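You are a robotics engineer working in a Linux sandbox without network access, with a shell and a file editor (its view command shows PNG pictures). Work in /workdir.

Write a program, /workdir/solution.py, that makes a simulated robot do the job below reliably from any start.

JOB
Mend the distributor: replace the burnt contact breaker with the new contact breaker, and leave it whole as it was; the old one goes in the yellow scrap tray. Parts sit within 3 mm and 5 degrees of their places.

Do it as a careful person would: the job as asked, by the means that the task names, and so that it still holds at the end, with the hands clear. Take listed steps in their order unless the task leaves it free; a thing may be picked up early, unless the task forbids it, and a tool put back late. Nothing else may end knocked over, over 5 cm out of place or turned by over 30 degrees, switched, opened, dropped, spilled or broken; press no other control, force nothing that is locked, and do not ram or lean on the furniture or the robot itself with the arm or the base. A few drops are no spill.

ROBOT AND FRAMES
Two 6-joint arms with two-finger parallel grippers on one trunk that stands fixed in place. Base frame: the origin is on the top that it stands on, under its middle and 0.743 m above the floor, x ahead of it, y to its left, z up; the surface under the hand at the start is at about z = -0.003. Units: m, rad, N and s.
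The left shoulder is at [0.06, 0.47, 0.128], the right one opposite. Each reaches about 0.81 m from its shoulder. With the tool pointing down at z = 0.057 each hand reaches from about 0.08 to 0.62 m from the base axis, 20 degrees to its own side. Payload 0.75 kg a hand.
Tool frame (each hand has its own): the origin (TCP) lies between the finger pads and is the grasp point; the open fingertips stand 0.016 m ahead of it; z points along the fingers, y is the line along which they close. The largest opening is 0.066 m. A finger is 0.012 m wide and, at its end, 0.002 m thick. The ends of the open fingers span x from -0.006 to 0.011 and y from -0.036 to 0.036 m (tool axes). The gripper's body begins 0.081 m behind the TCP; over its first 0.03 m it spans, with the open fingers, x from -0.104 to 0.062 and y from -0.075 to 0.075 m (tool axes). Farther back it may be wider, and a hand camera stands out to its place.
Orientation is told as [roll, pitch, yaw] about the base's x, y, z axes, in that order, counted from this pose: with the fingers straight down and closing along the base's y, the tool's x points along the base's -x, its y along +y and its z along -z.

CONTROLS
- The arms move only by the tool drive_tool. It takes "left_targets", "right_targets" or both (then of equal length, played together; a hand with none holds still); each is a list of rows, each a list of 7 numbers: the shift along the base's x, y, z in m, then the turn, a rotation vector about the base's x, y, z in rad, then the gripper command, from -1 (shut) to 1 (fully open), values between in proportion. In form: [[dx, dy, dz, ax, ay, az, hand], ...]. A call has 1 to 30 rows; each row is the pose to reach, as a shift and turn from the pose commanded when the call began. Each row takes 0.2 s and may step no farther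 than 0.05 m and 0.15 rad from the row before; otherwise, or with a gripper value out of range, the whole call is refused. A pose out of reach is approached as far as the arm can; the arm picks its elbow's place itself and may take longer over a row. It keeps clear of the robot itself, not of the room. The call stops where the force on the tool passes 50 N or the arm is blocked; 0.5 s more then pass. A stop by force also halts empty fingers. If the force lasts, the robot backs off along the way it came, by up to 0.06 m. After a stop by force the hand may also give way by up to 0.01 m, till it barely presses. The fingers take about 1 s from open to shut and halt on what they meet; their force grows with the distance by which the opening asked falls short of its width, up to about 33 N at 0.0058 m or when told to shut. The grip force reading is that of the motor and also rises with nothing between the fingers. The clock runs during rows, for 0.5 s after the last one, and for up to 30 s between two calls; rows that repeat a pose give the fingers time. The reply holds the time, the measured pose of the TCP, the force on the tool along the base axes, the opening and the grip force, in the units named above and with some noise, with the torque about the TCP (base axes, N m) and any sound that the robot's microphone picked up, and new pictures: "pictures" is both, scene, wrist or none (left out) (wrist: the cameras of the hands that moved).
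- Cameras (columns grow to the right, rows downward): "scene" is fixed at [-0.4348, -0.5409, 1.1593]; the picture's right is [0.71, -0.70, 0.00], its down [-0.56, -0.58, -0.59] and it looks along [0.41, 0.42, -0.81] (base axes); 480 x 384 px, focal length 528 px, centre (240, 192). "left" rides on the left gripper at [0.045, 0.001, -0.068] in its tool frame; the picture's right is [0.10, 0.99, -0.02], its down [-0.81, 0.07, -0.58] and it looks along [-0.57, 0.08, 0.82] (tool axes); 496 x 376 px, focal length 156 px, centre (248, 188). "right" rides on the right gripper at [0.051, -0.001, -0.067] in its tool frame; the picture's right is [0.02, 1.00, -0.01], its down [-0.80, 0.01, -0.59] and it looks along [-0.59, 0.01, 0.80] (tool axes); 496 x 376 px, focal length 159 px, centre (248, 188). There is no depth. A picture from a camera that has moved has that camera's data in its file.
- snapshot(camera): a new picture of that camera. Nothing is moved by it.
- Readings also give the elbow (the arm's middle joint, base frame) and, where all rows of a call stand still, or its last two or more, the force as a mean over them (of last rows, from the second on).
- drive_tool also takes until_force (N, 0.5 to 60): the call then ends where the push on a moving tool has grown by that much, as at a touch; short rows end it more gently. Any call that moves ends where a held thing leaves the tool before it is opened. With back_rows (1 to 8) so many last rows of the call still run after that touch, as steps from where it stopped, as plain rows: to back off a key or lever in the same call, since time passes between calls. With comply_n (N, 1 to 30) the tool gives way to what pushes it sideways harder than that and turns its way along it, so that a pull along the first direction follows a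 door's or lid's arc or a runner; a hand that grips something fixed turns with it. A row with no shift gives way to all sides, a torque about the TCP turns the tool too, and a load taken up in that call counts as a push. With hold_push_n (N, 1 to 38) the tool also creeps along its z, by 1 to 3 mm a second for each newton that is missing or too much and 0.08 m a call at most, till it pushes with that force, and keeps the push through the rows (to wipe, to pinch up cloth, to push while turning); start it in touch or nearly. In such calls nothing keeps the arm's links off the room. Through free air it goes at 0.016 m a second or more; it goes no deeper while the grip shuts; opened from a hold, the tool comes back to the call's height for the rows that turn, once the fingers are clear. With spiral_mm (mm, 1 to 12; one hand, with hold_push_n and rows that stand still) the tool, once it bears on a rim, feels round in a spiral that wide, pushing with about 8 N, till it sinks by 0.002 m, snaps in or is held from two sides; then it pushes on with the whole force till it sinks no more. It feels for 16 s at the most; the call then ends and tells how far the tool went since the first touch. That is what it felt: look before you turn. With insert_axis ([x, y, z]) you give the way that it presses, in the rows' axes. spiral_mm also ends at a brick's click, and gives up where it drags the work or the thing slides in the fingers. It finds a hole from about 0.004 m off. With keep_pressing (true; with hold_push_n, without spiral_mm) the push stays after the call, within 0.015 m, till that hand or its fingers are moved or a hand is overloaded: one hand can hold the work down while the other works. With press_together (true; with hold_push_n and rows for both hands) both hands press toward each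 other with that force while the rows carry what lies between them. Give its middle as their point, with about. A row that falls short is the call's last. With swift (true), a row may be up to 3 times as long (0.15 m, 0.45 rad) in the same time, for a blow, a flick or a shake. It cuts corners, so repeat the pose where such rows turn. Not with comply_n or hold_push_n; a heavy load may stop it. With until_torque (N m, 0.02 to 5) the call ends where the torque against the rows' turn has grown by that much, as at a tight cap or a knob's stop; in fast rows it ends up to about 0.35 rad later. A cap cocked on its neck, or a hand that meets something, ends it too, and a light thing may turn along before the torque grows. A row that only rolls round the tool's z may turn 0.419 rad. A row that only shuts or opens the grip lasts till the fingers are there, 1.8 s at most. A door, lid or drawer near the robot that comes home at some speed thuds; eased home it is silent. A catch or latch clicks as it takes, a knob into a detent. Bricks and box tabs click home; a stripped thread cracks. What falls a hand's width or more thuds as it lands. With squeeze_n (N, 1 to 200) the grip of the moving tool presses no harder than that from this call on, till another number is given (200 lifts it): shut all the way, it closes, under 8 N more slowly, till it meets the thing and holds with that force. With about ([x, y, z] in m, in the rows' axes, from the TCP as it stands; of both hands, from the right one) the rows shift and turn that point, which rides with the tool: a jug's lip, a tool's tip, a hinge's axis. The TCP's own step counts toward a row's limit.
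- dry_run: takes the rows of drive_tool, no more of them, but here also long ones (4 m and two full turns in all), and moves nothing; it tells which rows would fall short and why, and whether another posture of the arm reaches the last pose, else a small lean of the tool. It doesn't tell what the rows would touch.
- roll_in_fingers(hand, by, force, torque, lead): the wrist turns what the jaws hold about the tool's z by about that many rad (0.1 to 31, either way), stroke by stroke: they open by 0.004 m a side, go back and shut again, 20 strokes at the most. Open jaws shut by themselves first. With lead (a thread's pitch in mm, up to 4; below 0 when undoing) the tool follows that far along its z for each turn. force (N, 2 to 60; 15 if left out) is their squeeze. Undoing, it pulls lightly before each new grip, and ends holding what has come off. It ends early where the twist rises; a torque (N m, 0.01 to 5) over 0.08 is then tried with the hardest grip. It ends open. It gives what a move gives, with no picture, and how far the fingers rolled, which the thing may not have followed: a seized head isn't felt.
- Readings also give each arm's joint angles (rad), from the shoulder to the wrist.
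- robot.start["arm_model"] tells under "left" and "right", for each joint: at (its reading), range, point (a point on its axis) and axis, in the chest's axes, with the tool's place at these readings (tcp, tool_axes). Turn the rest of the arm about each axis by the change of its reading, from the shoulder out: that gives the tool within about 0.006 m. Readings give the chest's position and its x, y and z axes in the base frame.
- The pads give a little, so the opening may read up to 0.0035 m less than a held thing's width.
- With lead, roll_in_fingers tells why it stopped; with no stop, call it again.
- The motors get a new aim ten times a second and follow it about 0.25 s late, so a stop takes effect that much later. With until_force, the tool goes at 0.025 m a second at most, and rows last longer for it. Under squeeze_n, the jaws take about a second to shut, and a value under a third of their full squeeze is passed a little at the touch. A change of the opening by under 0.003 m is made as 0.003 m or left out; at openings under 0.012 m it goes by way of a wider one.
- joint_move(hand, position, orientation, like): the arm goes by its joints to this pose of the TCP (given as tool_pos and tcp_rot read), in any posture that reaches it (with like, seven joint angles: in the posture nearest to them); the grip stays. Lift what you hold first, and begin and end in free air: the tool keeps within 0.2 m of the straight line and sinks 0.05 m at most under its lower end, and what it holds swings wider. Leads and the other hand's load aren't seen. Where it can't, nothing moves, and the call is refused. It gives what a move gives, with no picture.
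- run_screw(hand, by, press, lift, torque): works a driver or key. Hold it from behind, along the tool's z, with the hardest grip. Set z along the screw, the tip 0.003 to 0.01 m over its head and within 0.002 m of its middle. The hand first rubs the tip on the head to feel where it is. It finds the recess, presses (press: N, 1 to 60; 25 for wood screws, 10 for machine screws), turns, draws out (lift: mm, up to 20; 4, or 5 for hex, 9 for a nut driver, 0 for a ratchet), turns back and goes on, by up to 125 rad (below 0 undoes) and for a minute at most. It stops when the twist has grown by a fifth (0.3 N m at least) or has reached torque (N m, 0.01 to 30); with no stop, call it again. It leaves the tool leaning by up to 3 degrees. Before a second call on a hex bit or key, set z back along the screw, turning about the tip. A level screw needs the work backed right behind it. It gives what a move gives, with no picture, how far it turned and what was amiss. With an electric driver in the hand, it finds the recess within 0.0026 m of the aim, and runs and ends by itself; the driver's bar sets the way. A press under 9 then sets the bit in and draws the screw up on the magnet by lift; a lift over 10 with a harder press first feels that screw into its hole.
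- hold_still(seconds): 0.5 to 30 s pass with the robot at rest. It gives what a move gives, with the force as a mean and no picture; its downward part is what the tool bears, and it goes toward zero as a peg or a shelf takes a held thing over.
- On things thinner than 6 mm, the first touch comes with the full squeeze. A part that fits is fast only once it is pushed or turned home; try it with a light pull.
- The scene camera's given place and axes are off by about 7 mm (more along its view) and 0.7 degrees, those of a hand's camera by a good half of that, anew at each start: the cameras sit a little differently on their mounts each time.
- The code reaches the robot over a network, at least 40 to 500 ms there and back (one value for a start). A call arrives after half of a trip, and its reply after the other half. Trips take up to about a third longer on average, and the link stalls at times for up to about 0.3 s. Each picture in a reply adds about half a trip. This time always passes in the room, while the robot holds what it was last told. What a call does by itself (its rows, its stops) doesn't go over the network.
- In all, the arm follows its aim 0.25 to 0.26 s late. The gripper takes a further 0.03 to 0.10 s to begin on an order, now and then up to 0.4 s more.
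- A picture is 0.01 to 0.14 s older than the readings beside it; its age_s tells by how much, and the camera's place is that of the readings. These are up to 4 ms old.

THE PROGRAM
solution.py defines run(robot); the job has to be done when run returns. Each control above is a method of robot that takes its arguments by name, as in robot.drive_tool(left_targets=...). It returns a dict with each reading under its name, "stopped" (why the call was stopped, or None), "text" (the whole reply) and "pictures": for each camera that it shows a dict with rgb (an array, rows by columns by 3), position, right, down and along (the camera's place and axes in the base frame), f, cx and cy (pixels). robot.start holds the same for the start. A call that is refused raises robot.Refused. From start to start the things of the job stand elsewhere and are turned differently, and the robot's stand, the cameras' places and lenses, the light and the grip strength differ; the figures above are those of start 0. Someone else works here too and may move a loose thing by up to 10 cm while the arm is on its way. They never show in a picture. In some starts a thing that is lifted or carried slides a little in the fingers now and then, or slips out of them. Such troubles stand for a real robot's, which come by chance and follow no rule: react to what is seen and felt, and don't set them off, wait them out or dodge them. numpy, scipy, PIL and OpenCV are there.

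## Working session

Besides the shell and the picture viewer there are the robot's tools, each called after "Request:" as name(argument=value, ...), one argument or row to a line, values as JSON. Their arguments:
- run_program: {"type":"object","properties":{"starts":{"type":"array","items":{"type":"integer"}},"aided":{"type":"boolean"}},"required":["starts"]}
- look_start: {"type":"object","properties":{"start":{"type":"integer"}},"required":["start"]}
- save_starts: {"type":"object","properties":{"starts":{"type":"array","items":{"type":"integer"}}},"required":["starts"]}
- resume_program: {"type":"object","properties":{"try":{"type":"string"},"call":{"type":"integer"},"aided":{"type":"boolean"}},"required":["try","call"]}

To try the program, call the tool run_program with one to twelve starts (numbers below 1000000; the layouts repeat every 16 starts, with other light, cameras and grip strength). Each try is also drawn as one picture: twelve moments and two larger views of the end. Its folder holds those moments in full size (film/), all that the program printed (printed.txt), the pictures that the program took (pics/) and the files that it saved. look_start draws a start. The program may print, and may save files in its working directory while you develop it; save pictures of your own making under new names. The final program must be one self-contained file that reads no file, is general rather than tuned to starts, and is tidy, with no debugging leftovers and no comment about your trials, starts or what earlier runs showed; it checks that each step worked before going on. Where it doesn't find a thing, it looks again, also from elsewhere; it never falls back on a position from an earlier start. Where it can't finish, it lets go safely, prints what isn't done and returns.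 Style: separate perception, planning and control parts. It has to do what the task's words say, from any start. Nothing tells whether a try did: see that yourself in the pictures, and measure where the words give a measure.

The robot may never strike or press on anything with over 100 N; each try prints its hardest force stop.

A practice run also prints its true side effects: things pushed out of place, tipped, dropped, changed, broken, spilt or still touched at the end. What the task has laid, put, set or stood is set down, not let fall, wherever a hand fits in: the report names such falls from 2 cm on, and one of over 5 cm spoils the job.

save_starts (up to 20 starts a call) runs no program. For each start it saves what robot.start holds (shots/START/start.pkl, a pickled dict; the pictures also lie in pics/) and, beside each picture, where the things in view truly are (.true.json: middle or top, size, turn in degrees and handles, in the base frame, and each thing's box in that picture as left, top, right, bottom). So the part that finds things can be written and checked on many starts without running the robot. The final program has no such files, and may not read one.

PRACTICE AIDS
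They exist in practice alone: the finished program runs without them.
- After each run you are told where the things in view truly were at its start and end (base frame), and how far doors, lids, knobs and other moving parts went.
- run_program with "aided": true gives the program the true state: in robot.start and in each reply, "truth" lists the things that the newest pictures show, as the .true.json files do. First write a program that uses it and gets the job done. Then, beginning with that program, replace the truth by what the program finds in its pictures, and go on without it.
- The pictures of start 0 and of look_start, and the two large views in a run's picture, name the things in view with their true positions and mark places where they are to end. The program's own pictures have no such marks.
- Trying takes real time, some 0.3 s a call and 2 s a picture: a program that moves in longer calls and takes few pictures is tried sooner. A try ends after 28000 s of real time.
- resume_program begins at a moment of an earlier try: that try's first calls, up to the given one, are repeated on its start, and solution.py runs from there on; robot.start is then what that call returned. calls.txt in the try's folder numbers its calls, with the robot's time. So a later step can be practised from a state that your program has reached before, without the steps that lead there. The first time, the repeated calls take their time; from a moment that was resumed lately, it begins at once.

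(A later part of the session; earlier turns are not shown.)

```bash
cd /workdir && cat src/50_plan.py
```

```text
# ======================================================================================
# Planning
# ======================================================================================

TRAVEL_GAP = 12 * MM              # kept on fast moves
NEAR_GAPS = 6 * MM, 3 * MM, 1.5 * MM  # kept on slow ones; the lesser only where there is no other way
RUN_UP = 12 * MM                  # straight way that the arm needs to get on its line
PLAY = 4 * MM                     # between each open finger and the part
MOST_SLANT = 62 * DEG             # of the hand, from pointing straight down

Grip = collections.namedtuple("Grip", "tool hold")  # `tool` is its pose in the part's axes
Way = collections.namedtuple("Way", "hover entry gate end")  # tool poses that lead into a tight place


def straight_path(kin, start, end, pace, swing=0.10):
    """Joint angles that lead the tool along a line, rolling within the wrist's range."""
    ends = kin.tool(start), kin.tool(end)
    count = int(np.ceil(max(1, distance(*ends) / pace, abs(end[5] - start[5]) / swing)))
    while True:
        path = []
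        for share in np.linspace(0, 1, count + 1):
            blend = (1 - share) * ends[0] + share * ends[1]
            along = unit(blend[:3, 2])
            across = unit(np.cross(along, [1, 0, 0]))
            q = kin.joints(pose(blend[:3, 3], np.c_[np.cross(across, along), across, along]))
            q[5] = (1 - share) * start[5] + share * end[5]
            path.append(q)
        tools = [kin.tool(q) for q in path]
        if max(np.linalg.norm(difference(a, b)[3:]) for a, b in zip(tools[1:], tools)) <= swing + 0.01 or count > 200:
            return path[1:]
        count += 1 + count // 4


class Space:
    """The room that an arm has among some things, with its load given in the tool's axes."""

    MAST = robot_mounts(pose())[:2]
    PALM, FOREARM = Thing(PALM, pose()), Thing(FOREARM, pose())

    def __init__(self, kin, floor, things, opening, load=None):
        self.kin, self.floor, self.things = kin, floor, things
        self.points = np.vstack([thing.outline for thing in things])
        self.carried = [jaws(round(opening, 3)), self.PALM] + ([load] if load else [])
        self.guarded = guarded_hand(round(opening, 3)).outline

    def gap(self, tool):
        """Least distance from the things; negative where the pose cannot be taken."""
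        if self.kin.margin(tool) < 0.02:
            return -1
        outlines = [apply(tool, thing.outline) for thing in self.carried]
        if outlines[0][:, 2].min() < self.floor - 2 * MM:
            return -1
        joints = self.kin.joints(tool)
        elbow, _, _, axes = self.kin.chain(joints)
        forearm = pose(elbow, np.c_[np.cross(axes[2], axes[3]), axes[2], axes[3]])
        own = np.vstack([*outlines, apply(forearm, self.FOREARM.outline)])
        in_tool = apply(inverse(tool), self.points)
        return min(outlines[1][:, 2].min() - self.floor, *(thing.gap(own) for thing in self.things),
                   *(thing.gap(in_tool) for thing in self.carried), self._guard_gap(joints))

    def _guard_gap(self, joints):
        """Room left before the robot, which goes by its bare readings, holds the hand off its mast."""
        hand = apply(self.kin.tool(joints - self.kin.offsets), self.guarded)
        return min(thing.gap(hand) for thing in self.MAST) - MM

    def is_free(self, start, end, needed, tight_spots=()):
        """Whether a straight move keeps a gap; away from tight spots, if any are named, a wider one."""
        path = straight_path(self.kin, self.kin.joints(start), self.kin.joints(end), 12 * MM, 0.12)
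        for q in path[::-3] + path[-2::-3] + path[-3::-3]:
            tool = self.kin.tool(q)
            away = min((distance(tool, spot) for spot in tight_spots), default=0)
            if self.gap(tool) < needed + min(0.2 * away, TRAVEL_GAP):
                return False
        return True

    def way_out(self, tool):
        """The nearest pose with room to travel that a slow, straight move reaches; or None."""
        here = self.gap(tool)
        if here >= TRAVEL_GAP:
            return tool
        directions = [-tool[:3, 2], UP] + [unit(UP + aside * level(angle)) for aside in (0.3, 0.8, 3)
                                           for angle in angles(45 * DEG, np.pi)]
        for length in np.arange(0.008, 0.25, 0.008):
            gaps = [self.gap(shifted(tool, length * direction)) for direction in directions]
            for direction, gap in zip(directions, gaps):
                if gap >= TRAVEL_GAP:
                    return shifted(tool, length * direction)
            directions = [d for d, gap in zip(directions, gaps) if gap >= min(here - 0.5 * MM, NEAR_GAPS[0])]
        return None

    def route(self, start, end):
        """Poses through which to travel to `end`, if need be by way of the resting pose; or None."""
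        if short := self._short_route(start, end):
            return short
        rest = resting_pose(np.sign(self.kin.shoulder[1]))
        there = self._short_route(rest, end)
        back = there and self._short_route(start, rest)
        return back and back + there

    def _short_route(self, start, end):
        """The shortest way with two corners at most; or None."""
        stops = [start, *self._corners(start)], [end, *self._corners(end)]
        pairs = sorted(itertools.product(*(range(len(side)) for side in stops)), key=lambda pair: (
            distance(start, stops[0][pair[0]]) + distance(stops[0][pair[0]], stops[1][pair[1]])
            + distance(stops[1][pair[1]], end) + 0.02 * np.count_nonzero(pair)))
        for tight_spots in ((start, end), ()):
            free = functools.partial(self.is_free, needed=TRAVEL_GAP - 2 * MM, tight_spots=tight_spots)
            reached = functools.cache(lambda side, index: index == 0 or free(stops[side][0], stops[side][index]))
            for a, b in pairs:
                if reached(0, a) and reached(1, b) and free(stops[0][a], stops[1][b]):
                    return stops[0][a:a + bool(a)] + stops[1][b:b + bool(b)] + [end]
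        return None

    def _corners(self, tool):
        """Poses above and round a pose, mostly towards the shoulder; some with the hand straightened."""
        inward = unit((self.kin.shoulder - tool[:3, 3]) * [1, 1, 0])
        corners = [shifted(tool, rise * UP + pull * inward + [ahead, 0, 0]) for rise in (0, 0.025, 0.06, 0.11, 0.17, 0.23)
                   for pull, ahead in ((0, 0), (0.06, 0), (0.14, 0), (0.24, 0.02), (0.05, 0.06), (0.06, -0.02), (0.06, 0.02))]
        corners += [pointing_down(tool[:3, 3] + rise * UP + pull * inward, np.arctan2(-inward[1], -inward[0]))
                    for rise in (0.06, 0.14, 0.22) for pull in (0, 0.1, 0.2)]
        return [corner for corner in corners[1:] if corner[2, 3] < 0.34 and self.kin.margin(corner) > 0.02]

    def viewpoints(self, thing, others, count, least_rise):
        """Tool poses from which the hand's camera sees a thing well, and from different sides."""
        top = np.r_[thing.centre[:2], thing.outline[:, 2].max()]
        tools, sights, worth = [], [], []
        for yaw, back in itertools.product(angles(30 * DEG, np.pi), (0.0, 0.04, 0.10)):
            for rise in least_rise + np.array([0, 0.023, 0.06, 0.11, 0.17]):
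                tool = pointing_down(top + rise * UP - back * level(yaw), yaw)
                if self.gap(tool) >= TRAVEL_GAP:
                    joints = self.kin.joints(tool)
                    camera = Camera(self.kin, joints - self.kin.offsets, FULL_OPENING)
                    tools.append(tool)
                    sights.append(unit(thing.centre - camera.eye))
                    worth.append(clearness(camera, thing, others) / (1 + 0.15 * joints[5] ** 2))
                    break
        chosen, worth = [], np.array(worth)
        while len(chosen) < count and worth.any():
            best = worth.argmax()
            chosen.append(tools[best])
            worth = worth * np.minimum(np.sum((sights - sights[best]) ** 2, 1), 1)
        return sorted(chosen, key=lambda tool: self.kin.joints(tool)[5])


class Planner:
    """Chooses arms, grips, places and the ways to them."""

    def __init__(self, bench, kinematics):
        self.bench, self.kinematics = bench, kinematics
        self.bad_spots, self.bad_tools = [], []  # where putting down and taking have not worked

    def space(self, kin, opening, load=None, but=None, with_bowl=True):
        return Space(kin, self.bench.floor, self.bench.things(but, with_bowl) + self.bench.unexplored, opening, load)

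    def opening(self, hold):
        return min(hold.width * self.bench.scale * MM + 2 * PLAY, FULL_OPENING)

    def fingertips(self, tool, grip):
        """Height of the lowest point of the open fingers."""
        return (jaws(round(self.opening(grip.hold), 3)).outline @ tool[2, :3]).min() + tool[2, 3]

    # ---- taking ----

    @functools.cache
    def approaches(self, part, at_seat, to_seat):
        """All grips on a part, each with the pose, in the part's axes, in which the tool comes, and its awkwardness.

        A hand that comes canted tips the part square to its pads as it shuts.
        """
        leans = angles(10 * DEG, 0 if at_seat else 10 * DEG if to_seat else np.pi)
        cants = angles(15 * DEG, 0 if at_seat or to_seat else 15 * DEG)
        found = []
        for hold in (hold for hold in part.holds if hold.fits_seat or not (at_seat or to_seat)):
            skews = angles(10 * DEG, 0 if at_seat else hold.skew * DEG)
            for yaw, skew, lean, cant in itertools.product(np.multiply(hold.yaws, DEG), skews, leans, cants):
                pads = pointing_down(np.multiply(hold.point, self.bench.scale * MM), yaw + skew)
                hand = pose(axes=rot_y(lean)) @ pose(-PAD_POINT)
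                found.append((Grip(pads @ hand, hold), pads @ pose(axes=rotation([cant, 0, 0])) @ hand,
                              2 * abs(skew) + 3 * abs(cant) - 0.3 * hold.fits_seat))
        return found

    def options(self, part, place, at_seat, stage):
        """Arms, grips and tool poses for taking a part from a place towards a stage, each with its cost."""
        to_seat = stage == Stage.GOAL and not part.scrap
        ground = self.bench.shape(part, place).outline[:, 2].min()
        for grip, approach, awkward in self.approaches(part, at_seat, to_seat):
            if -place[2, :3] @ approach[:3, 2] < np.cos(MOST_SLANT):
                continue
            too_deep = max(ground + 0.5 * MM - self.fingertips(place @ approach, grip), 0)
            tool, grip = shifted(place @ approach, too_deep * UP), Grip(shifted(grip.tool, too_deep * place[2, :3]), grip.hold)
            attitude = self.attitude(part, grip, stage) if too_deep < 4.5 * MM else None
            for kin in (kin for kin in self.kinematics if attitude is not None and kin.margin(tool) > 0.05):
                rolls = 0.2 * abs(kin.joints(tool)[5]) + 0.3 * to_seat * abs(kin.joints(part.seat @ grip.tool)[5])
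                slants = 1.5 * slant(tool) + 2 * abs(tool[2, 1]) + 3 * max(slant(tool), slant(attitude @ grip.tool), 40 * DEG)
                crowded = at_seat and not part.scrap and kin.shoulder[1] * self.bench.tray.thing.position[1] > 0
                behind_shaft = (at_seat or to_seat) and grip.tool[:2, 0] @ part.home[:2] < -1
                failures = sum(np.linalg.norm(difference(tool, bad) / np.repeat([0.02, 0.3], 3)) < 1 for bad in self.bad_tools)
                yield kin, grip, tool, (awkward + rolls + slants + crowded + behind_shaft + 200 * too_deep
                                        + 3 * np.linalg.norm(place[:3, 3] - kin.shoulder) + 0.5 * failures ** 2)

    def pick(self, part, place, at_seat, stage, gaps=NEAR_GAPS, tries=400):
        """Arm, grip and way for taking a part from a place so that it can be put down at a stage; or None."""
        options = sorted(self.options(part, place, at_seat, stage), key=lambda option: option[-1])[:tries]
        outline = self.bench.shape(part, place).outline
        for needed, (kin, grip, tool, _) in itertools.product(gaps, options):
            as_held = tool @ inverse(grip.tool)
            fits = jaws(round(self.opening(grip.hold), 3)).gap(apply(inverse(tool), outline)) > MM
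            way = fits and self.hand_way(kin, part, grip, as_held, at_seat, needed)
            if (way and self.load_way(kin, part, grip, as_held, at_seat, needed)
                    and self.way_down(kin, part, grip, stage, needed)):
                return kin, grip, way
        return None

    # ---- ways into tight places ----

    def hand_way(self, kin, part, grip, place, at_seat, needed):
        """The way of the open hand round a part at a place; or None."""
        end, opening, thing = place @ grip.tool, self.opening(grip.hold), self.bench.shape(part, place)
        points = apply(inverse(end), thing.outline)
        gate = FINGERTIP + 3 * MM - points[np.abs(points[:, 1]) > opening / 2 - PLAY - 3 * MM, 2].min(initial=FINGERTIP)
        wide = Space(kin, self.bench.floor, [*self.bench.things(part), thing], opening)
        return self._way(self.space(kin, opening, None, part, not at_seat), wide, end, -end[:3, 2], gate, gate + RUN_UP, needed)

    def load_way(self, kin, part, grip, place, at_seat, needed):
        """The way of a held part down to a place; or None."""
        opening, load = self.opening(grip.hold), self.bench.shape(part, inverse(grip.tool))
        gate, lift = np.multiply((part.gate, part.lift), self.bench.scale * MM) if at_seat else (6 * MM, 0)
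        return self._way(self.space(kin, opening, None, part, not at_seat), self.space(kin, opening, load, part),
                         place @ grip.tool, UP, gate, max(lift, gate + RUN_UP), needed)

    def pressing_way(self, kin, part):
        """The way of the shut fingers onto the top of a seated part; or None."""
        top = part.thing.to_world([0, 0, part.thing.bounds[1, 2]])
        ends = [pointing_down(top, yaw) @ pose([-PAD_POINT[0], 0, -FINGERTIP]) for yaw in angles(30 * DEG, np.pi)]
        spaces = self.space(kin, 0, with_bowl=False), self.space(kin, 0)
        return first(self._way(*spaces, end, UP, 4 * MM, 4 * MM + RUN_UP, NEAR_GAPS[0])
                     for end in sorted(ends, key=lambda end: abs(kin.joints(end)[5])))

    @staticmethod
    def _way(near, wide, end, outward, gate, entry, needed):
        entry = shifted(end, entry * outward)
        if near.gap(end) < needed or near.gap(entry) < needed or not near.is_free(entry, end, needed):
            return None
        hover = wide.way_out(entry)
        return None if hover is None else Way(hover, entry, shifted(end, gate * outward), end)

    # ---- putting down ----

    def attitude(self, part, grip, stage):
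        """How a part in this grip is turned to put it down at a stage; or None if it cannot be."""
        if stage == Stage.GOAL and part.scrap:
            return resting_on(grip.tool[:3, 2])
        if stage == Stage.GOAL:
            return pose() if grip.hold.fits_seat and slant(grip.tool) < 15 * DEG else None
        sides = unit(np.array({Stage.STANDING: [-UP], Stage.LYING: part.flanks, Stage.OVERTURNED: [UP]}[stage]))
        downs = sides @ grip.tool[:3, :3]  # in the tool's axes
        best = np.argmax(downs[:, 2] - np.abs(downs[:, 1]))
        if downs[best, 2] < np.cos(MOST_SLANT) or abs(downs[best, 1]) > 0.4:
            return None
        palm, own = (np.max(outline @ sides[best]) for outline in (apply(grip.tool, Space.PALM.outline), self.outline(part)))
        return resting_on(sides[best]) if palm < own - NEAR_GAPS[-1] else None

    @functools.cache
    def outline(self, part):
        return self.bench.shape(part, pose()).outline

    def way_down(self, kin, part, grip, stage, needed):
        """The way of a held part to its goal, or to a free spot from which it can go on; or None."""
        attitude = self.attitude(part, grip, stage)
        if attitude is None:
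            return None
        if stage == Stage.GOAL and not part.scrap:
            return self.load_way(kin, part, grip, part.seat, True, needed)
        if stage == Stage.GOAL:
            spots = [self.bench.tray.thing.position + TRAY_FLOOR * MM * UP]
        else:
            spots = itertools.islice(self._free_spots(part, np.multiply(part.depot, [1, np.sign(kin.shoulder[1])])), 12)
        for spot in spots:
            for place in self._places(kin, self.bench.shape(part, attitude), grip, spot):
                way = self.load_way(kin, part, grip, place, False, needed)
                if way and (stage == Stage.GOAL or self.pick(part, place, False, Stage(stage - 1), NEAR_GAPS[-1:], 24)):
                    return way
        return None

    def _places(self, kin, shape, grip, spot):
        """Poses of a shape, turned about the vertical, at a spot that the arm reaches; the easiest first."""
        lowest = min(shape.outline[:, 2].min(), self.fingertips(shape.frame @ grip.tool, grip))
        foot = shifted(shape.frame, -np.r_[shape.centre[:2], lowest])
        places = [pose(spot, rot_z(turn)) @ foot for turn in angles(30 * DEG, np.pi)]
        return sorted((place for place in places if kin.margin(place @ grip.tool) > 0.1),
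                      key=lambda place: np.abs(kin.joints(place @ grip.tool)[[3, 5]]).sum())

    def _free_spots(self, part, wish):
        """Spots with room round them, those near `wish` first."""
        radius = max(np.ptp(self.bench.shape(part, pose()).outline[:, 0]) / 2, 0.02)
        grid = np.array(list(itertools.product(np.arange(radius - 0.01, 0.22, 0.005), np.arange(-0.29, 0.295, 0.005))))
        room = np.full(len(grid), np.inf)
        for thing in self.bench.things(part):
            sides = ConvexHull(thing.outline[:, :2]).equations
            room = np.minimum(room, (grid @ sides[:, :2].T + sides[:, 2]).max(1) - radius)
        for spot in self.bad_spots:
            room[np.linalg.norm(grid - spot[:2], axis=1) < 2 * radius] = 0
        merit = 15 * np.minimum(room, 0.035) - np.linalg.norm(grid - wish, axis=1)
        while (room > 0.012).any():
            spot = grid[np.argmax(np.where(room > 0.012, merit, -np.inf))]
            yield np.r_[spot, self.bench.floor]
            room[np.linalg.norm(grid - spot, axis=1) < 0.035] = 0


def first(candidates):
    return next(filter(None, candidates), None)


def resting_pose(side):
    return pointing_down([0.2, side * 0.40, 0.31], 0)


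def survey_poses(side):
    """Poses from which an arm sees its half of the bench, with every joint taking part."""
    poses = [(.20, .30, .31, -0.6, 0, -.3), (.16, .20, .31, 0.4, -.3, 0), (.20, .10, .31, 0, -.2, .25),
             (.14, .08, .28, -0.8, -.4, -.2), (.12, .14, .26, -1.6, 0, 0), (.15, .12, .25, -2.5, -.2, .1),
             (.14, .05, .24, -1.2, -.2, 0), (.13, .04, .24, 0, -.15, -.3), (.13, .10, .24, 1.0, .1, 0),
             (.08, .20, .24, 0, 0, 0), (.06, .24, .14, -0.6, -.4, -.3), (.04, .24, .09, -1.2, 0, 0),
             (.10, .24, .08, -1.9, -.2, .1), (.10, .24, .20, -1.0, .3, -.2), (.10, .28, .30, -0.5, 0, 0)]
    return [pointing_down([x, side * y, z], side * yaw, [side * roll, pitch, 0]) for x, y, z, yaw, roll, pitch in poses]
```

```bash
cd /workdir && cat src/60_control.py src/70_job.py
```

```text
# ======================================================================================
# Control
# ======================================================================================

class Arm:
    """Drives one arm in calibrated coordinates, and makes up for its joints' sag and friction."""

    GIVE = np.array([0, 0.0039, 0.0027, 0.0039, 0.0039, 0])               # rad for a newton metre
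    WEIGHT = 9.0                                                          # newtons by which the hand sags
    FRICTION = np.array([0.003, 0.0034, 0.0075, 0.0024, 0.0037, 0.0036])  # rad by which a joint trails
    LOAD_FRICTION = np.array([0, 0.016, 0, 0, 0, 0])                      # and more for each metre of lever

    def __init__(self, robot, hand):
        self.robot, self.hand = robot, hand
        self.side = 1 if hand == "left" else -1
        self.kin = Kinematics(robot.start, hand)
        self.aimed_opening = FULL_OPENING
        self.clicked = self.holding = False
        self._note(robot.start)
        self._start_afresh()
        self.command = self._aim(self.meant)

    def _note(self, reply):
        self.read_joints = self.kin.joints(read_tool(reply, self.hand))
        self.opening = reply[self.hand + "_gripper_width"]
        self.force = np.array(reply[self.hand + "_contact_force"])
        self.clicked |= any(sound in str(reply.get("heard")) for sound in ("snap", "click"))

    def _start_afresh(self):
        self.meant = self.read_joints.copy()            # the readings that the last move was to end at
        self.drift = np.zeros(6)                        # the way that each joint last moved
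        self.push = 0.0                                 # newtons with which the tool is to press down
        self.command = self.kin.tool(self.read_joints)  # the pose at which the motors are believed to aim

    @property
    def tool(self):
        return self.kin.tool(self.read_joints + self.kin.offsets)

    @property
    def goal(self):
        return self.kin.tool(self.meant + self.kin.offsets)

    def look(self, load=None):
        reply = self.robot.snapshot(camera=self.hand)
        return View(self.kin, reply["pictures"][self.hand], self.opening, load)

    def _drive(self, steps, **options):
        grip = float(np.clip(2 * self.aimed_opening / FULL_OPENING - 1, -1, 1))
        rows = [[*map(float, step), grip] for step in steps]
        reply = self.robot.drive_tool(**{self.hand + "_targets": rows}, **options)
        self._note(reply)
        if reply["stopped"] or "now the measured one" in reply["text"]:
            self._start_afresh()
            raise Setback(f"the {self.hand} arm {reply['stopped'] or 'fell short'}")
        if "out of reach" in reply["text"]:
            self.command = self._aim(self.read_joints)
            raise Setback(f"the {self.hand} arm fell short")
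        if self.holding and reply[self.hand + "_finger_force"] < 3:
            raise Setback("the grip has given way")

    def _aim(self, readings):
        """The command under which the arm goes on to these joint readings."""
        levers = self.kin.jacobian(readings)[2]
        friction = self.FRICTION + self.LOAD_FRICTION * np.abs(levers)
        self.drift = np.clip(self.drift + (readings - self.meant) / friction, -1, 1)
        self.meant = readings
        return self.kin.tool(readings + (self.WEIGHT - self.push) * self.GIVE * levers + friction * self.drift)

    def _play(self, path):
        """Pass through these joint angles."""
        for begin in range(0, len(path), 29):
            aims = [self._aim(q - self.kin.offsets) for q in path[begin:begin + 29]]
            steps = [difference(aim, self.command) for aim in aims]
            if np.linalg.norm(steps[0][:3]) > 0.045 or np.linalg.norm(steps[0][3:]) > 0.14:
                steps.insert(0, steps[0] / 2)
            self.command = aims[-1]
            self._drive(steps)

    def _path(self, target, pace):
        return straight_path(self.kin, self.meant + self.kin.offsets, self.kin.joints(target), pace)

    def _learn(self, gain, except_along=np.zeros(3)):
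        """Put a share of the present miss down to the command."""
        miss = np.clip(difference(self.tool, self.goal), -0.02, 0.02)
        miss[:3] -= except_along * (miss[:3] @ except_along)
        self.command = displaced(self.command, gain * miss)

    def grip(self, opening, **options):
        self.aimed_opening, self.holding = opening, False
        self._drive(np.zeros((3, 6)), **options)
        self.holding = self.opening > opening + 4 * MM

    def move(self, target, pace):
        """Go along a straight line, by `pace` in each row."""
        self._play(self._path(target, pace))

    def travel(self, target):
        """Go through free air and come to rest within some millimetres of `target`."""
        path = self._path(target, 0.03)
        self._play(path + 2 * path[-1:])
        self._learn(0.3)

    def creep(self, target, steer=True, resistance=5.0):
        """Feel the way to `target` in small steps; false where something is met first.

        The tool is steered along its line unless something else guides it.
        """
        line = difference(target, self.goal)
        if np.linalg.norm(line[:3]) < MM:
            return True
        ahead = unit(line[:3])
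        stuck, free_force = 0.0, max(-self.force @ ahead, 3.0)
        while (left := difference(target, self.tool)[:3] @ ahead) > 0.7 * MM:
            step, before = np.clip(0.7 * left, MM, 3 * MM if left < 0.025 else 6 * MM), self.tool
            self.move(pose(self.goal[:3, 3] + step * ahead, target[:3, :3]), 0.55 * step)
            moved, force = difference(self.tool, before)[:3] @ ahead, -self.force @ ahead
            stuck = stuck + step - moved if moved < 0.6 * step else 0.0
            rise = (force - free_force) / resistance
            if stuck > 3 * MM * resistance or (stuck > 2.5 * MM and rise > 1) or rise > 2.2:
                return False
            if not stuck:
                free_force += np.clip(force - free_force, -1, 0.4)
                self._learn(0.5 * steer, ahead)
        return True

    def line_up(self, way, point, tolerance):
        """Go from the way's entry to its gate until a point of the tool arrives there closely."""
        for attempt in range(5):
            if not self.creep(way.gate):
                raise Setback("the hand met something on its way")
            miss = apply(self.tool, point) - apply(way.gate, point)
            off_line = np.linalg.norm(np.cross(miss, unit(difference(way.gate, way.entry)[:3])))
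            turned = np.linalg.norm(difference(self.tool, way.gate)[3:])
            if max(off_line / tolerance, turned / (1.2 * DEG)) < 1 + 0.25 * attempt:
                return
            self.move(shifted(way.gate, RUN_UP * unit(difference(way.entry, way.gate)[:3])), 4 * MM)
        raise Setback("the hand did not get on its line")

    def press(self, force):
        """Press straight down, harder and harder, until it clicks or `force` is reached; then ease off."""
        while not self.clicked and self.force[2] < force and self.push < 1.5 * force:
            self.push += 3.0
            self._play(2 * [self.meant + self.kin.offsets])
        self.relax()

    def relax(self):
        """Stay where the tool is, without pushing or pulling."""
        self.push, self.drift, self.meant = 0.0, self.drift / 2, self.read_joints.copy()
        self._play(2 * [self.meant + self.kin.offsets])


# ======================================================================================
# The job
# ======================================================================================

class Job:
    """Carries out the repair with one arm at a time, while the other rests."""

    ATTEMPTS = 8

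    def __init__(self, robot):
        self.arms = [Arm(robot, "left"), Arm(robot, "right")]
        self.arm = self.bench = self.planner = None
        self.held = self.grip = None

    def steps(self):
        """What has to be done, in its order."""
        return [("survey the bench", self.survey),
                ("take off the cap", lambda: self.take_off(self.bench.cap)),
                ("take off the rotor arm", lambda: self.take_off(self.bench.rotor)),
                ("take off the dust shield", lambda: self.take_off(self.bench.shield)),
                ("put the burnt breaker in the tray", self.scrap),
                ("fit the new breaker", lambda: self.fit(self.bench.breaker)),
                ("put the dust shield back", lambda: self.fit(self.bench.shield)),
                ("put the rotor arm back", lambda: self.fit(self.bench.rotor)),
                ("put the cap back", lambda: self.fit(self.bench.cap))]

    # ---- steps ----

    def survey(self):
        calibrator = Calibrator(arm.kin for arm in self.arms)
        for arm in self.arms:
            arm.travel(resting_pose(arm.side))
        for arm in reversed(self.arms):
            for tool in survey_poses(arm.side):
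                if arm.kin.margin(tool) > 0.03:
                    arm.travel(tool)
                    calibrator.add(arm.look())
            arm.travel(resting_pose(arm.side))
        calibrator.solve()
        self.bench = Bench(calibrator.views, calibrator.cloud)
        self.planner = Planner(self.bench, [arm.kin for arm in self.arms])

    def take_off(self, part):
        self.persist(part, lambda: self.transfer(part, Stage.STANDING))

    def scrap(self):
        burnt = self.bench.burnt
        self.persist(burnt, lambda: self.transfer(burnt, Stage.GOAL) and self.lies_in_tray(burnt))

    def fit(self, part):
        self.persist(part, lambda: self.transfer(part, Stage.GOAL) and self.secure(part))

    def persist(self, part, attempt):
        for _ in range(self.ATTEMPTS):
            try:
                self.find_lost_parts()
                if attempt():
                    return
            except Setback as setback:
                print(f"{part.name}: {setback}; trying again")
                self.recover()
        raise StepFailed(f"the {part.name} did not get to its place")

    def transfer(self, part, stage):
        """Take a part and put it down as near to a stage as one grip allows; true if it has got there."""
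        stages = list(Stage)[stage:]
        if self.held is None:
            self.take(part, stages)
        return self.put(stages) == stage

    def secure(self, part):
        """Check that a part sits in its seat, and press it home if it does not."""
        if self.sits_right(part) and (self.arm.clicked or not part.clicks):
            return True
        self.press_from_above(part)
        return self.sits_right(part)

    # ---- moving about ----

    def use(self, kin):
        arm = next(arm for arm in self.arms if arm.kin is kin)
        if self.arm not in (None, arm):
            self.go(resting_pose(self.arm.side))
        self.arm = arm

    @property
    def load(self):
        return self.held and self.bench.shape(self.held, inverse(self.grip.tool))

    def try_to_go(self, target):
        space = self.planner.space(self.arm.kin, self.arm.opening, self.load)
        start = space.way_out(self.arm.goal)
        route = None if start is None else space.route(start, target)
        if route:
            self.arm.creep(start)
            for tool in route:
                self.arm.travel(tool)
                self.check_hold()
        return bool(route)

    def go(self, target):
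        if not self.try_to_go(target):
            raise StepFailed(f"there is no free way for the {self.arm.hand} arm")

    def open(self, opening):
        if self.held is None and abs(self.arm.aimed_opening - opening) > MM:
            self.arm.grip(opening)

    # ---- looking ----

    def look_round(self, part, count=3, least_rise=0.032):
        """Views of where a part is believed to be, with the hand that much above it."""
        space = self.planner.space(self.arm.kin, FULL_OPENING, self.load)
        tools = space.viewpoints(part.thing, self.bench.things(part), count, least_rise)
        views = []
        for tool in tools[::1 if self.arm.meant[5] < 0 else -1]:
            if self.try_to_go(tool):
                self.open(FULL_OPENING)
                views.append(self.arm.look(self.load))
        if not views:
            raise StepFailed(f"there is no way to look at the {part.name}")
        return views

    def find_lost_parts(self):
        for part in reversed(self.bench.parts):
            if part.thing is None and part is not self.held:
                self.search(part)

    def search(self, part):
        """Look over the bench, with one arm and then the other, until the part is found."""
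        views = []
        for arm in 2 * ([self.arm] if self.held else sorted(self.arms, key=lambda arm: arm is not self.arm)):
            self.use(arm.kin)
            space = self.planner.space(arm.kin, FULL_OPENING, self.load)
            for tool in survey_poses(arm.side):
                if tool[2, 3] > 0.18 and space.gap(tool) >= TRAVEL_GAP and self.try_to_go(tool):
                    self.open(FULL_OPENING)
                    views.append(arm.look(self.load))
            if self.bench.spot(part, views):
                return
        raise StepFailed(f"the {part.name} is nowhere to be seen")

    def inspect(self, part):
        """Measure a part from close by; gives the views."""
        views = self.look_round(part)
        if not self.bench.measure(part, views):
            raise Setback("it is not where it should be")
        return views

    def check_tray(self, views):
        if any(self.bench.has_moved(self.bench.tray, view) for view in views):
            self.bench.tray.thing = None
            raise Setback("the tray has been moved")

    def lies_in_tray(self, part):
        self.check_tray(self.inspect(part)[-1:])
        return self.bench.is_in_tray(part)

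    def sits_right(self, part):
        views = self.inspect(part)
        part.thing, _ = fit_edges(part.thing, views, leeway(2, 3, 4, 3 if part.period else 0), self.bench.things(part))
        miss = difference(part.thing.frame, part.seat)
        return np.hypot(*miss[:2]) < 2.2 * MM and abs(miss[2]) < 1.5 * MM and np.linalg.norm(miss[3:]) < 4 * DEG

    # ---- taking ----

    def choose_grip(self, part, stages):
        for stage in stages:
            if choice := self.planner.pick(part, part.thing.frame, part.seated, stage):
                return choice
        raise StepFailed(f"no hand gets at the {part.name}")

    def take(self, part, stages):
        self.use(self.choose_grip(part, stages)[0])
        self.inspect(part)
        kin, grip, way = self.choose_grip(part, stages)
        self.use(kin)
        self.open(self.planner.opening(grip.hold))
        self.reach_round(part, grip, way)
        self.close_on(part, grip)
        if not self.arm.creep(shifted(self.arm.goal, UP * max(part.seated * part.lift * self.bench.scale * MM, 18 * MM)), resistance=25):
            raise Setback("it does not come up")
        part.seated = False
        self.check_hold()

    def reach_round(self, part, grip, way):
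        self.go(way.hover)
        if self.bench.has_moved(part, self.arm.look()):
            raise Setback("it has been moved")
        if not self.arm.creep(way.entry):
            raise Setback("the hand met something on its way")
        play = (self.arm.opening - grip.hold.width * self.bench.scale * MM) / 2
        self.arm.line_up(way, PAD_POINT, np.clip(play / 3, 0.7 * MM, 1.2 * MM))
        if self.bench.has_moved(part, self.arm.look()):
            raise Setback("it has been moved")
        if not self.arm.creep(way.end) and np.linalg.norm(difference(way.end, self.arm.tool)[:3]) > 4 * MM:
            self.arm.move(way.entry, 5 * MM)
            raise Setback("the fingers did not get round it")

    def close_on(self, part, grip):
        self.arm.grip(0, squeeze_n=part.squeeze)
        if not self.fits_fingers(grip):
            self.release(grip)
            raise Setback("the fingers did not close on it")
        self.arm.relax()
        in_hand = part.thing.at(inverse(self.arm.tool) @ part.thing.frame)
        axis = in_hand.frame[:3, 2]
        squared = in_hand.turned(np.cross(axis, unit(axis * [1, 0, 1])), PAD_POINT)
        centred = shifted(squared.frame, -squared.to_world(grip.hold.point) * [0, 1, 0])
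        self.held, self.grip, part.thing = part, Grip(inverse(centred), grip.hold), None

    def fits_fingers(self, grip):
        return -4.5 * MM < self.arm.opening - grip.hold.width * self.bench.scale * MM < 4 * MM

    def check_hold(self):
        if self.held and not self.fits_fingers(self.grip):
            raise Setback("it has slipped out of the fingers")

    # ---- putting down ----

    def check_grip(self):
        """See how the held part lies in the fingers; gives how far it has moved there."""
        view = self.arm.look()
        believed = self.bench.shape(self.held, view.tool @ inverse(self.grip.tool))
        seen, _ = fit_in_hand(believed, view, self.bench.things(), is_round=not self.held.period)
        self.grip = Grip(inverse(seen.frame) @ view.tool, self.grip.hold)
        return seen.offset_from(believed)

    def choose_way(self, stages):
        for stage, needed in itertools.product(stages, (*NEAR_GAPS, MM)):
            if way := self.planner.way_down(self.arm.kin, self.held, self.grip, stage, needed):
                return stage, way
        raise StepFailed(f"there is no place to put the {self.held.name}")

    def put(self, stages):
        part = self.held
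        self.check_grip()
        stage, way = self.choose_way(stages)
        if part.scrap and stage == Stage.GOAL:
            self.check_tray(self.look_round(self.bench.tray, 1, 0.06))
        for _ in range(3):
            self.go(way.hover)
            slid = self.check_grip()
            stage, way = self.choose_way(stages)
            if slid < 1.5 * MM and distance(way.hover, self.arm.goal) < 5 * MM:
                break
        else:
            self.go(way.hover)
        if not self.arm.creep(way.entry):
            raise Setback("it met something on its way")
        at_seat = stage == Stage.GOAL and not part.scrap
        if at_seat:
            self.insert(part, way)
        else:
            self.set_down(way)
        part.thing, part.seated = self.bench.shape(part, way.end @ inverse(self.grip.tool)), at_seat
        self.release(self.grip)
        return stage

    def set_down(self, way):
        if self.arm.creep(shifted(way.end, -14 * MM * UP)) or self.arm.tool[2, 3] > way.end[2, 3] + 7 * MM:
            self.planner.bad_spots.append(way.end[:3, 3])
            self.arm.move(way.entry, 5 * MM)
            raise Setback("it did not come to rest where it should")
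        self.arm.relax()

    def insert(self, part, way):
        arm = self.arm
        arm.clicked = False
        arm.line_up(way, inverse(self.grip.tool)[:3, 3], 0.6 * MM)
        if self.check_grip() > 1.5 * MM:
            arm.move(way.entry, 5 * MM)
            raise Setback("it has slid in the fingers")
        arm.creep(shifted(way.end, -3 * MM * UP), steer=False)
        if arm.tool[2, 3] - way.end[2, 3] > 2.8 * MM:
            arm.move(way.entry, 5 * MM)
            raise Setback("it caught before its seat")
        arm.press(32 if part.clicks else 10)

    def press_from_above(self, part):
        arms = sorted(self.arms, key=lambda arm: arm is not self.arm)
        arm, way = next(((arm, way) for arm in arms if (way := self.planner.pressing_way(arm.kin, part))), (None, None))
        if arm is None:
            raise StepFailed(f"no hand gets at the top of the {part.name}")
        self.use(arm.kin)
        self.open(0)
        self.go(way.hover)
        arm.creep(way.entry)
        arm.line_up(way, PAD_POINT, 1.5 * MM)
        arm.clicked = False
        arm.creep(shifted(way.end, -8 * MM * UP), steer=False)
        arm.press(32)
        arm.creep(way.entry)

    def release(self, grip):
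        """Open the fingers and draw them back."""
        self.held = self.grip = None
        self.arm.grip(self.planner.opening(grip.hold))
        self.arm.creep(self.arm.goal @ pose([0, 0, -0.024]))

    # ---- when things go wrong ----

    def recover(self):
        if self.held and not self.fits_fingers(self.grip):
            self.held = self.grip = None

    def let_go(self):
        """Set down what is held, and take the hands out of the way."""
        if self.held:
            self.persist(self.held, lambda: self.held is None or self.put(list(Stage)[1:]))
        if self.arm:
            self.go(resting_pose(self.arm.side))


def run(robot):
    job = Job(robot)
    steps = job.steps()
    try:
        while steps:
            steps[0][1]()
            steps.pop(0)
        print("The distributor is mended.")
    except (StepFailed, robot.Refused) as failure:
        print(f"Stopped: {failure}. Not done: {', '.join(name for name, _ in steps)}.")
    try:
        job.let_go()
    except (StepFailed, robot.Refused) as failure:
        print(f"The hands are not clear: {failure}.")
```

```bash
cd /workdir && cat devjob.py dev.py drops.py rp.py t47.py lg ed.py vis.py; cat solution.py; ls
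```

```text
"""dev only: logging and checkpoints round prog"""
import sys,pickle,time,os,functools
import prog
from prog import *
from dev import wrap_run
R=None
NAMES={'cap':'distributor cap','rotor arm':'rotor arm','dust shield':'dust shield','burnt breaker':'burnt contact breaker','new breaker':'contact breaker','scrap tray':'scrap tray'}
def desc(t): return 'None' if t is None else '%s yaw %.1f tilt %.1f'%(t.position/MM,heading(t.frame)/DEG,tilt(t.frame)/DEG)
def tdesc(T): return '%s yaw %.0f lean %.0f'%(T[:3,3]/MM,heading(T)/DEG,180-tilt(T)/DEG)
def tru(part):
    t=R.truth.get(NAMES[part.name])
    return '' if t is None else 'TRUE %s yaw %s tilt %s'%(np.r_[t['centre'][:2],t['foot_top_z'][0]]/MM,t.get('yaw'),t.get('tilt'))
def after(cls,name):
    def deco(fn):
        old=getattr(cls,name)
        @functools.wraps(old)
        def new(*a,**k):
            t=time.process_time(); r=old(*a,**k)
            try: fn(r,time.process_time()-t,*a,**k)
            except Exception as e: print('hook error',name,repr(e))
            return r
        setattr(cls,name,new)
    return deco
def before(cls,name):
    def deco(fn):
        old=getattr(cls,name)
        @functools.wraps(old)
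        def new(*a,**k):
            fn(*a,**k); return old(*a,**k)
        setattr(cls,name,new)
    return deco
def P(*a): print('#%d'%R.n,*a)
trace=[]
@after(Arm,'_note')
def _(r,t,s,reply): trace.append((s.tool,s.force.copy(),s.opening))
def traced(name):
    old=getattr(Arm,name)
    def new(s,*a,**k):
        i=len(trace); T0=s.tool; r='exc'
        try: r=old(s,*a,**k); return r
        finally:
            if len(trace)>i:
                if name=='creep':
                    T=a[0]; ah=direction(T,T0); d=difference(s.tool,T)
                    P('   creep',s.hand[0],'->',r,'dir',ah,'miss',d[:3]/MM,d[3:]/DEG,' '.join('%.1f/%.0f'%(difference(T,x)[:3]@ah/MM,-f@ah) for x,f,w in trace[i:]))
                else: P('  ',name,s.hand[0],'clicked',s.clicked,' '.join('%.1f/%.0f'%((x[2,3]-T0[2,3])/MM,f[2]) for x,f,w in trace[i:]),'side',(s.tool-T0)[:2,3]/MM)
    setattr(Arm,name,new)
for n in('creep','press','relax'): traced(n)
@after(Arm,'travel')
def _(r,t,s,T):
    if R.job.bench: P('   travel',s.hand[0],tdesc(T),'miss',difference(s.tool,T)[:3]/MM)
@after(Arm,'grip')
def _(r,t,s,w,**k): P('   grip %.1f -> %.1f'%(w/MM,s.opening/MM),k)
@after(prog,'settle')
def _(r,t,g,v,*a): P('     settle',len(v),'views',desc(r[0]),'score %.2f cpu %.1f'%(r[1],t))
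@after(Bench,'measure')
def _(r,t,s,part,views): P('  measure',part.name,r,desc(part.thing),tru(part))
@after(Bench,'spot')
def _(r,t,s,part,views): P('  spot',part.name,r,desc(part.thing),tru(part))
@after(Bench,'has_moved')
def _(r,t,s,part,view): P('  has_moved',part.name,r,tru(part))
@after(Bench,'set_distributor')
def _(r,t,s,cap): P('  distributor',desc(cap),'s %.3f'%cap.scale,tru(s.cap))
@after(prog,'fit_in_hand')
def _(r,t,th,v,*o,**k):
    d=difference(inverse(v.tool)@r[0].frame,inverse(v.tool)@th.frame); P('  in hand: moved',d[:3]/MM,d[3:]/DEG,'score %.2f'%r[1],desc(r[0]),tru(R.job.held),'w %.1f'%(v.opening/MM))
@after(Job,'choose_grip')
def _(r,t,s,part,o): P('  choose_grip',part.name,'L' if r[0].shoulder[1]>0 else 'R','w',r[1].hold.width,tdesc(r[2].end),'cpu %.1f'%t)
@after(Job,'choose_way')
def _(r,t,s,o): P('  choose_way',r[0].name,tdesc(r[1].end),'cpu %.1f'%t)
@after(Job,'sits_right')
def _(r,t,s,part):
    d=difference(part.thing.frame,part.seat); P('  sits_right',part.name,r,d[:3]/MM,d[3:]/DEG,tru(part))
def save(job,name):
    for a in job.arms: a.robot=None
    pickle.dump(job,open('ck_%d_%s.pkl'%(R.n,name),'wb'))
    for a in job.arms: a.robot=R
def make(ck=None,first=0,last=99,hook=None):
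    @wrap_run
    def run(robot):
        global R; R=robot
        old=Job.steps
        if ck: robot.start=pickle.load(open('/workdir/runs/018_start0/log.pk','rb'))[3]
        def steps(s):
            R.job=s
            if ck:
                s.__dict__.update(pickle.load(open('/workdir/runs/'+ck,'rb')).__dict__)
                for a in s.arms: a.robot=R
            def mk(i,name,fn):
                def f():
                    P('=====',i,name,'t=%.0f'%R.t)
                    if i: save(s,'s%d'%i)
                    if hook: hook(s,i)
                    fn()
                return name,f
            return [mk(i,*x) for i,x in enumerate(old(s))][first:last+1]
        Job.steps=steps; said=[]
        def pr(*a): said.append('#%d '%R.n+' '.join(map(str,a))); P('!!!!',*a)
        prog.print=pr
        prog.run(robot)
        return ' | '.join(said)[-700:]+' calls %d t %.0f'%(R.n,R.t)
    return run
"""dev only: records replies, keeps printing out of the tool reply"""
import sys, pickle, traceback, time, numpy as np
class Rec:
    def __init__(s,robot):
        s.r=robot; s.start=robot.start; s.Refused=robot.Refused; s.n=0; s.f=open('log.pk','wb'); s.truth={}; s.t=0; s._rec('start',{},robot.start)
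    def _rec(s,name,k,d):
        pickle.dump((s.n,name,k,d),s.f); s.f.flush(); s.t=d.get('time_s',s.t)
        for t in d.get('truth',[]) or []: s.truth[t['name']]=t
        ex=[l for l in d.get('text','').split('\n') if not l.startswith(('left_','right_','chest','time_s')) and 'joints allow' not in l and l.strip()]
        if ex and name not in('snapshot',): print(f'   #{s.n} t={s.t} {name}:',' | '.join(ex)[:260])
    def __getattr__(s,name):
        def call(**k):
            d=getattr(s.r,name)(**k); s.n+=1; s._rec(name,k,d); return d
        return call
def wrap_run(fn):
    def run(robot):
        so=sys.stdout; sys.stdout=open('out.txt','w',buffering=1); t=time.time()
        np.set_printoptions(precision=2,suppress=True,floatmode='fixed',linewidth=220)
        try: res=fn(Rec(robot))
        except Exception: res=traceback.format_exc()[-600:]; print(traceback.format_exc())
        sys.stdout=so; print(res,'real %.0f s'%(time.time()-t))
    return run
def load(run):
    L=[];f=open(f'/workdir/runs/{run}/log.pk','rb')
    while True:
        try: L.append(pickle.load(f))
        except EOFError: return L
"""dev only: deliberate tumbling"""
import devjob,pickle
from devjob import *
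def truth_of(job,part):
    for cam in('scene','left','right'):
        r=devjob.R.snapshot(camera=cam)
        for t in r.get('truth') or []:
            if t['name']==NAMES[part.name]: return t
def follow(job,part,thing):
    t=truth_of(job,part); P('TRUTH',part.name,t,desc(thing))
    if t:
        d=(np.array(t['centre'])+job.gauge-thing.centre)*[1,1,0]
        if np.linalg.norm(d)>.006: thing=thing.at(shifted(thing.frame,d))
    part.thing=thing; return t
def overview(job):
    views=[]
    for arm in sorted(job.arms,key=lambda a:a is not job.arm):
        job.use(arm.kin); space=job.planner.space(arm.kin,FULL_OPENING)
        for tool in survey_poses(arm.side):
            tool=arm.kin.tool(arm.kin.joints(tool)+arm.kin.offsets)
            if tool[2,3]>.18 and space.gap(tool)>=TRAVEL_GAP and job.try_to_go(tool): job.open(FULL_OPENING); views.append(arm.look())
    return views
def hook(job,i):
    b=job.bench
    if i==1: job.gauge=(b.cap.thing.centre-devjob.R.truth['distributor cap']['centre'])*[1,1,0]; job.then=[p.thing for p in b.parts]
    if i<4: return
    out=[]; inspect=job.inspect
    def look(part,tag):
        t=follow(job,part,part.thing); out.append((part.name,tag,part.thing,b.things(part),job.look_round(part,4,.04),t))
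    def move(part,stage):
        for k in range(3):
            old=part.thing
            try:
                if not job.held: job.take(part,[stage])
                job.put([stage]); return True
            except Setback as e:
                P('setback',e); job.recover()
                if not job.held: follow(job,part,old)
            except StepFailed as e: P('failed',e); return False
    for part in(b.burnt,b.breaker,b.rotor,b.shield,b.cap):
        job.inspect=inspect
        if part is b.burnt: move(part,Stage.STANDING)
        if not job.planner.pick(part,part.thing.frame,False,Stage.LYING):
            pk=job.planner.pick; job.planner.pick=lambda p,pl,s,st,*a:pk(p,pl,s,Stage.LYING if st==0 else st,*a) if st!=1 or not a else True
            move(part,Stage.STANDING); del job.planner.pick
        if not move(part,Stage.LYING): continue
        look(part,'lying')
    V=overview(job); del job.inspect
    for a in job.arms: a.robot=None
    pickle.dump((job,V,out),open('drop.pkl','wb'))
    raise SystemError('done')
"""dev: replay helpers"""
from vis import *
import dev,glob,prog
def job(run,step):
    f=glob.glob('/workdir/runs/%s/ck_*_s%d.pkl'%(run,step))[0]; return pickle.load(open(f,'rb'))
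def views(run,j):
    out={}
    for n,name,k,d in dev.load(run):
        if name=='snapshot' and k['camera']!='scene':
            a=j.arms[k['camera']=='right']; v=View(a.kin,d['pictures'][a.hand],d.get(a.hand+'_gripper_width',w[a.hand])); v.truth={t['name']:t for t in d.get('truth',[]) or []}; v.n=n; out[n]=v
        elif 'left_gripper_width' in d: w={h:d[h+'_gripper_width'] for h in('left','right')}
    return out
from vis import *
import sys,time
S={p.name:p for p in parts_list()}; rng=np.random.default_rng(0); ims=[]
s=sys.argv[1]
job,V,out=pickle.load(open('runs/026_start%s/drop.pkl'%s,'rb'))
for name,tag,th,others,views,t in out:
    p=S[name]; th=Thing(p.solids,th.frame,th.scale); g=th.at(pose([*(th.centre[:2]+rng.uniform(-.008,.008,2)),job.bench.floor])); t0=time.time()
    f,sc=fit_tumbled(g,p.period,views,others,.02); m=TumbleMatcher(g,views,others)
    flips=[m.score(fit_edges(f.turned(np.pi*a),views,leeway(3,3,10,10),others)[0]) for a in f.frame[:3,:3].T]
    up=settle(turns_of(g,p.period/2),views,others,12*MM,2*MM)[1]
    print(name,'%.0fs score %.2f ev %.2f'%(time.time()-t0,sc,m.score(f)),'flips',np.array(flips),'upright %.2f'%up,'dc',(f.centre-th.centre)/MM,'dr',difference(f.frame,th.frame)[3:]@th.frame[:3,:3]/DEG,'tilt %.0f true %d low %.1f'%(tilt(f.frame)/DEG,t['tilt'],(f.outline[:,2].min()-job.bench.floor)/MM),flush=True)
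#!/usr/bin/env python
import sys,re
run=sys.argv[1]; a=int(sys.argv[2]); b=int(sys.argv[3]); full=len(sys.argv)>4
for l in open('/workdir/runs/%s/out.txt'%run):
    m=re.match(r'\s*#(\d+)',l)
    if not m or not a<=int(m.group(1))<=b: continue
    if not full and re.search(r'travel|settle|-> True dir|choose_way|has_moved.*False|relax',l): continue
    print(l.rstrip()[:300])
def sub(f,a,b,c=1):
    f='/workdir/src/'+f if not f.startswith('/') else f
    s=open(f).read(); assert a in s,(f,a); assert c!=1 or s.count(a)==1,('multiple',a); open(f,'w').write(s.replace(a,b))
from prog import *
import pickle
View.size=np.array([496,376]); View.load=None
from tile import tile
np.set_printoptions(precision=2,suppress=True,floatmode='fixed',linewidth=200)
def circle(r,z,c=(0,0),n=60,a0=0,a1=2*np.pi):
    a=np.linspace(a0,a1,n); return np.c_[c[0]+r*np.cos(a),c[1]+r*np.sin(a),np.full(n,z)]
def zoom(v,p,rad,size=400,pts=(),gamma=1.0,upright=False):
    """virtual camera looking at p; field +-rad metres"""
    p=np.array(p,float); z=unit(p-v.eye); x=unit(np.cross(z,UP)) if upright else unit(np.cross(v.camera[:3,1],z)); y=np.cross(z,x); D=np.linalg.norm(p-v.eye)
    g=(np.arange(size)-(size-1)/2)/(size/2)*rad
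    W=p+g[None,:,None]*x+g[:,None,None]*y; uv=v.project(W).astype(np.float32)
    im=cv2.remap(v.rgb,uv[...,0],uv[...,1],cv2.INTER_CUBIC)
    if gamma!=1: im=(255*(im/255)**gamma).astype(np.uint8)
    cols=[(0,255,0),(0,255,255),(255,0,255),(255,255,0)]
    for k,P in enumerate(pts):
        if len(P)==0: continue
        d=np.atleast_2d(P)-v.eye; s=D/(d@z)
        for a,b in zip((d@x)*s,(d@y)*s):
            cv2.circle(im,(int(16*(a/rad*size/2+(size-1)/2)),int(16*(b/rad*size/2+(size-1)/2))),8,cols[k%4],-1,cv2.LINE_AA,4)
    return im
def fit_dims(build,dims,free,items,reaches=(2,1.5,1,1,1,1),sig=1.5):
    """items: list of dict(frame,scale,views,others,spread); fits shared dims and poses"""
    import prog
    dims=dict(dims); d0=dict(dims); nf=len(free)
    for reach in reaches:
        n=nf+7*len(items); H=np.zeros((n,n)); g=np.zeros(n); F=E=0
        H[:nf,:nf]=np.eye(nf)/sig**2; g[:nf]=[(d0[k]-dims[k])/sig**2 for k in free]
        S=build(**dims); SD=[build(**{**dims,k:dims[k]+1e-6}) for k in free]
        for i,it in enumerate(items):
            th=Thing(S,it['frame'],it['scale']); idx=np.r_[np.arange(nf),nf+7*i+np.arange(7)]
            H[idx[nf:],idx[nf:]]+=np.maximum(it['spread'],1e-7)**-2.
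            for v in it['views']:
                eye=th.to_local(v.eye); sm=np.vstack([s.edges(eye) for s in S]); P=th.to_world(sm[:,:3]); D=sm[:,3:]@th.frame[:3,:3].T
                ok=v.contains(P)
                for o in (th,*it.get('others',()),*(v.hand if it.get('fing',1) else [])): ok&=o.entries(v.eye,P).min(0)>1
                if not ok.any(): continue
                px,nr,ln=edge_normals(v,P[ok],D[ok]); off,tr=nearest_edges(v,px,nr,reach); bs=edge_sensitivity(v,P[ok],nr); lv=P[ok]-th.position
                cols=[]
                for s2 in SD:
                    m=np.vstack([s.edges(eye) for s in s2])
                    cols.append(np.sum((th.to_world(m[:,:3])-P)[ok]*bs,1)/1e-6 if len(m)==len(sm) else np.zeros(ok.sum()))
                J=np.c_[np.array(cols).T.reshape(ok.sum(),nf),bs,np.cross(lv,bs),np.sum(lv*bs,1)]; W=J.T*tr*ln/reach**2
                H[np.ix_(idx,idx)]+=W@J; g[idx]+=W@off; F+=tr@ln; E+=ln.sum()
        st=np.linalg.solve(H,g)
        for j,k in enumerate(free): dims[k]+=st[j]
        for i,it in enumerate(items):
            s=st[nf+7*i:nf+7*i+7]; it['frame']=displaced(it['frame'],s); it['scale']*=np.exp(s[6])
    print('found %.2f'%(F/E),{k:round(float(dims[k]),2) for k in dims})
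    return dims
def over(v,things,p,rad,size=400,gamma=.8,upright=True,fing=True):
    return zoom(v,p,rad,size,[t.visible_edges(v,[o for o in things if o is not t]+(v.hand if fing else []))[0] for t in things],gamma,upright)
def desc(t): return '%s yaw %.1f tilt %.1f s %.3f'%(t.position/MM,heading(t.frame)/DEG,tilt(t.frame)/DEG,t.scale)
def surveys():
    import glob
    for f in sorted(glob.glob('/workdir/runs/01[345]_start*/s0.pkl'),key=lambda f:int(f.split('start')[1].split('/')[0])):
        arms,k=pickle.load(open(f,'rb')); yield int(f.split('start')[1].split('/')[0]),arms,k
def ld(f):
    arms,k=pickle.load(open('runs/'+f+'.pkl','rb'))
    for b in k.values():
        if isinstance(b,list):
            for v in b:
                if isinstance(v,View): v.locate()
    return k
import sys; sys.path.insert(0,'/workdir')
import devjob,drops
run=devjob.make(hook=drops.hook)
__pycache__
a.txt
an1.py
b.txt
ba0.py
benches.pkl
build.py
caps.pkl
dev.py
devjob.py
drops.py
ed.py
ex.py
fake.py
guard.pkl
hand.pkl
hand2.pkl
jl.pkl
jl.py
lg
lib0.py
mksurv.py
pics
plot.py
prog.py
prog_v1.py
prog_v2.py
rp.py
runs
shots
solution.py
src
start0
surv
t1.py
t10.py
t11.py
t12.py
t13.py
t14.py
t15.py
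t16.py
t17.py
t18.py
t19.py
t2.py
t20.py
t21.py
t22.py
t3.py
t30.py
t31.py
t32.py
t33.py
t34.py
t35.py
t36.py
t37.py
t38.py
t4.py
t40.py
t41.py
t42.py
t43.py
t44.py
t45.py
t46.py
t47.py
t5.py
t6.py
t7.py
t8.py
t9.py
tile.py
tl.py
v3.pkl
view
vis.py
```

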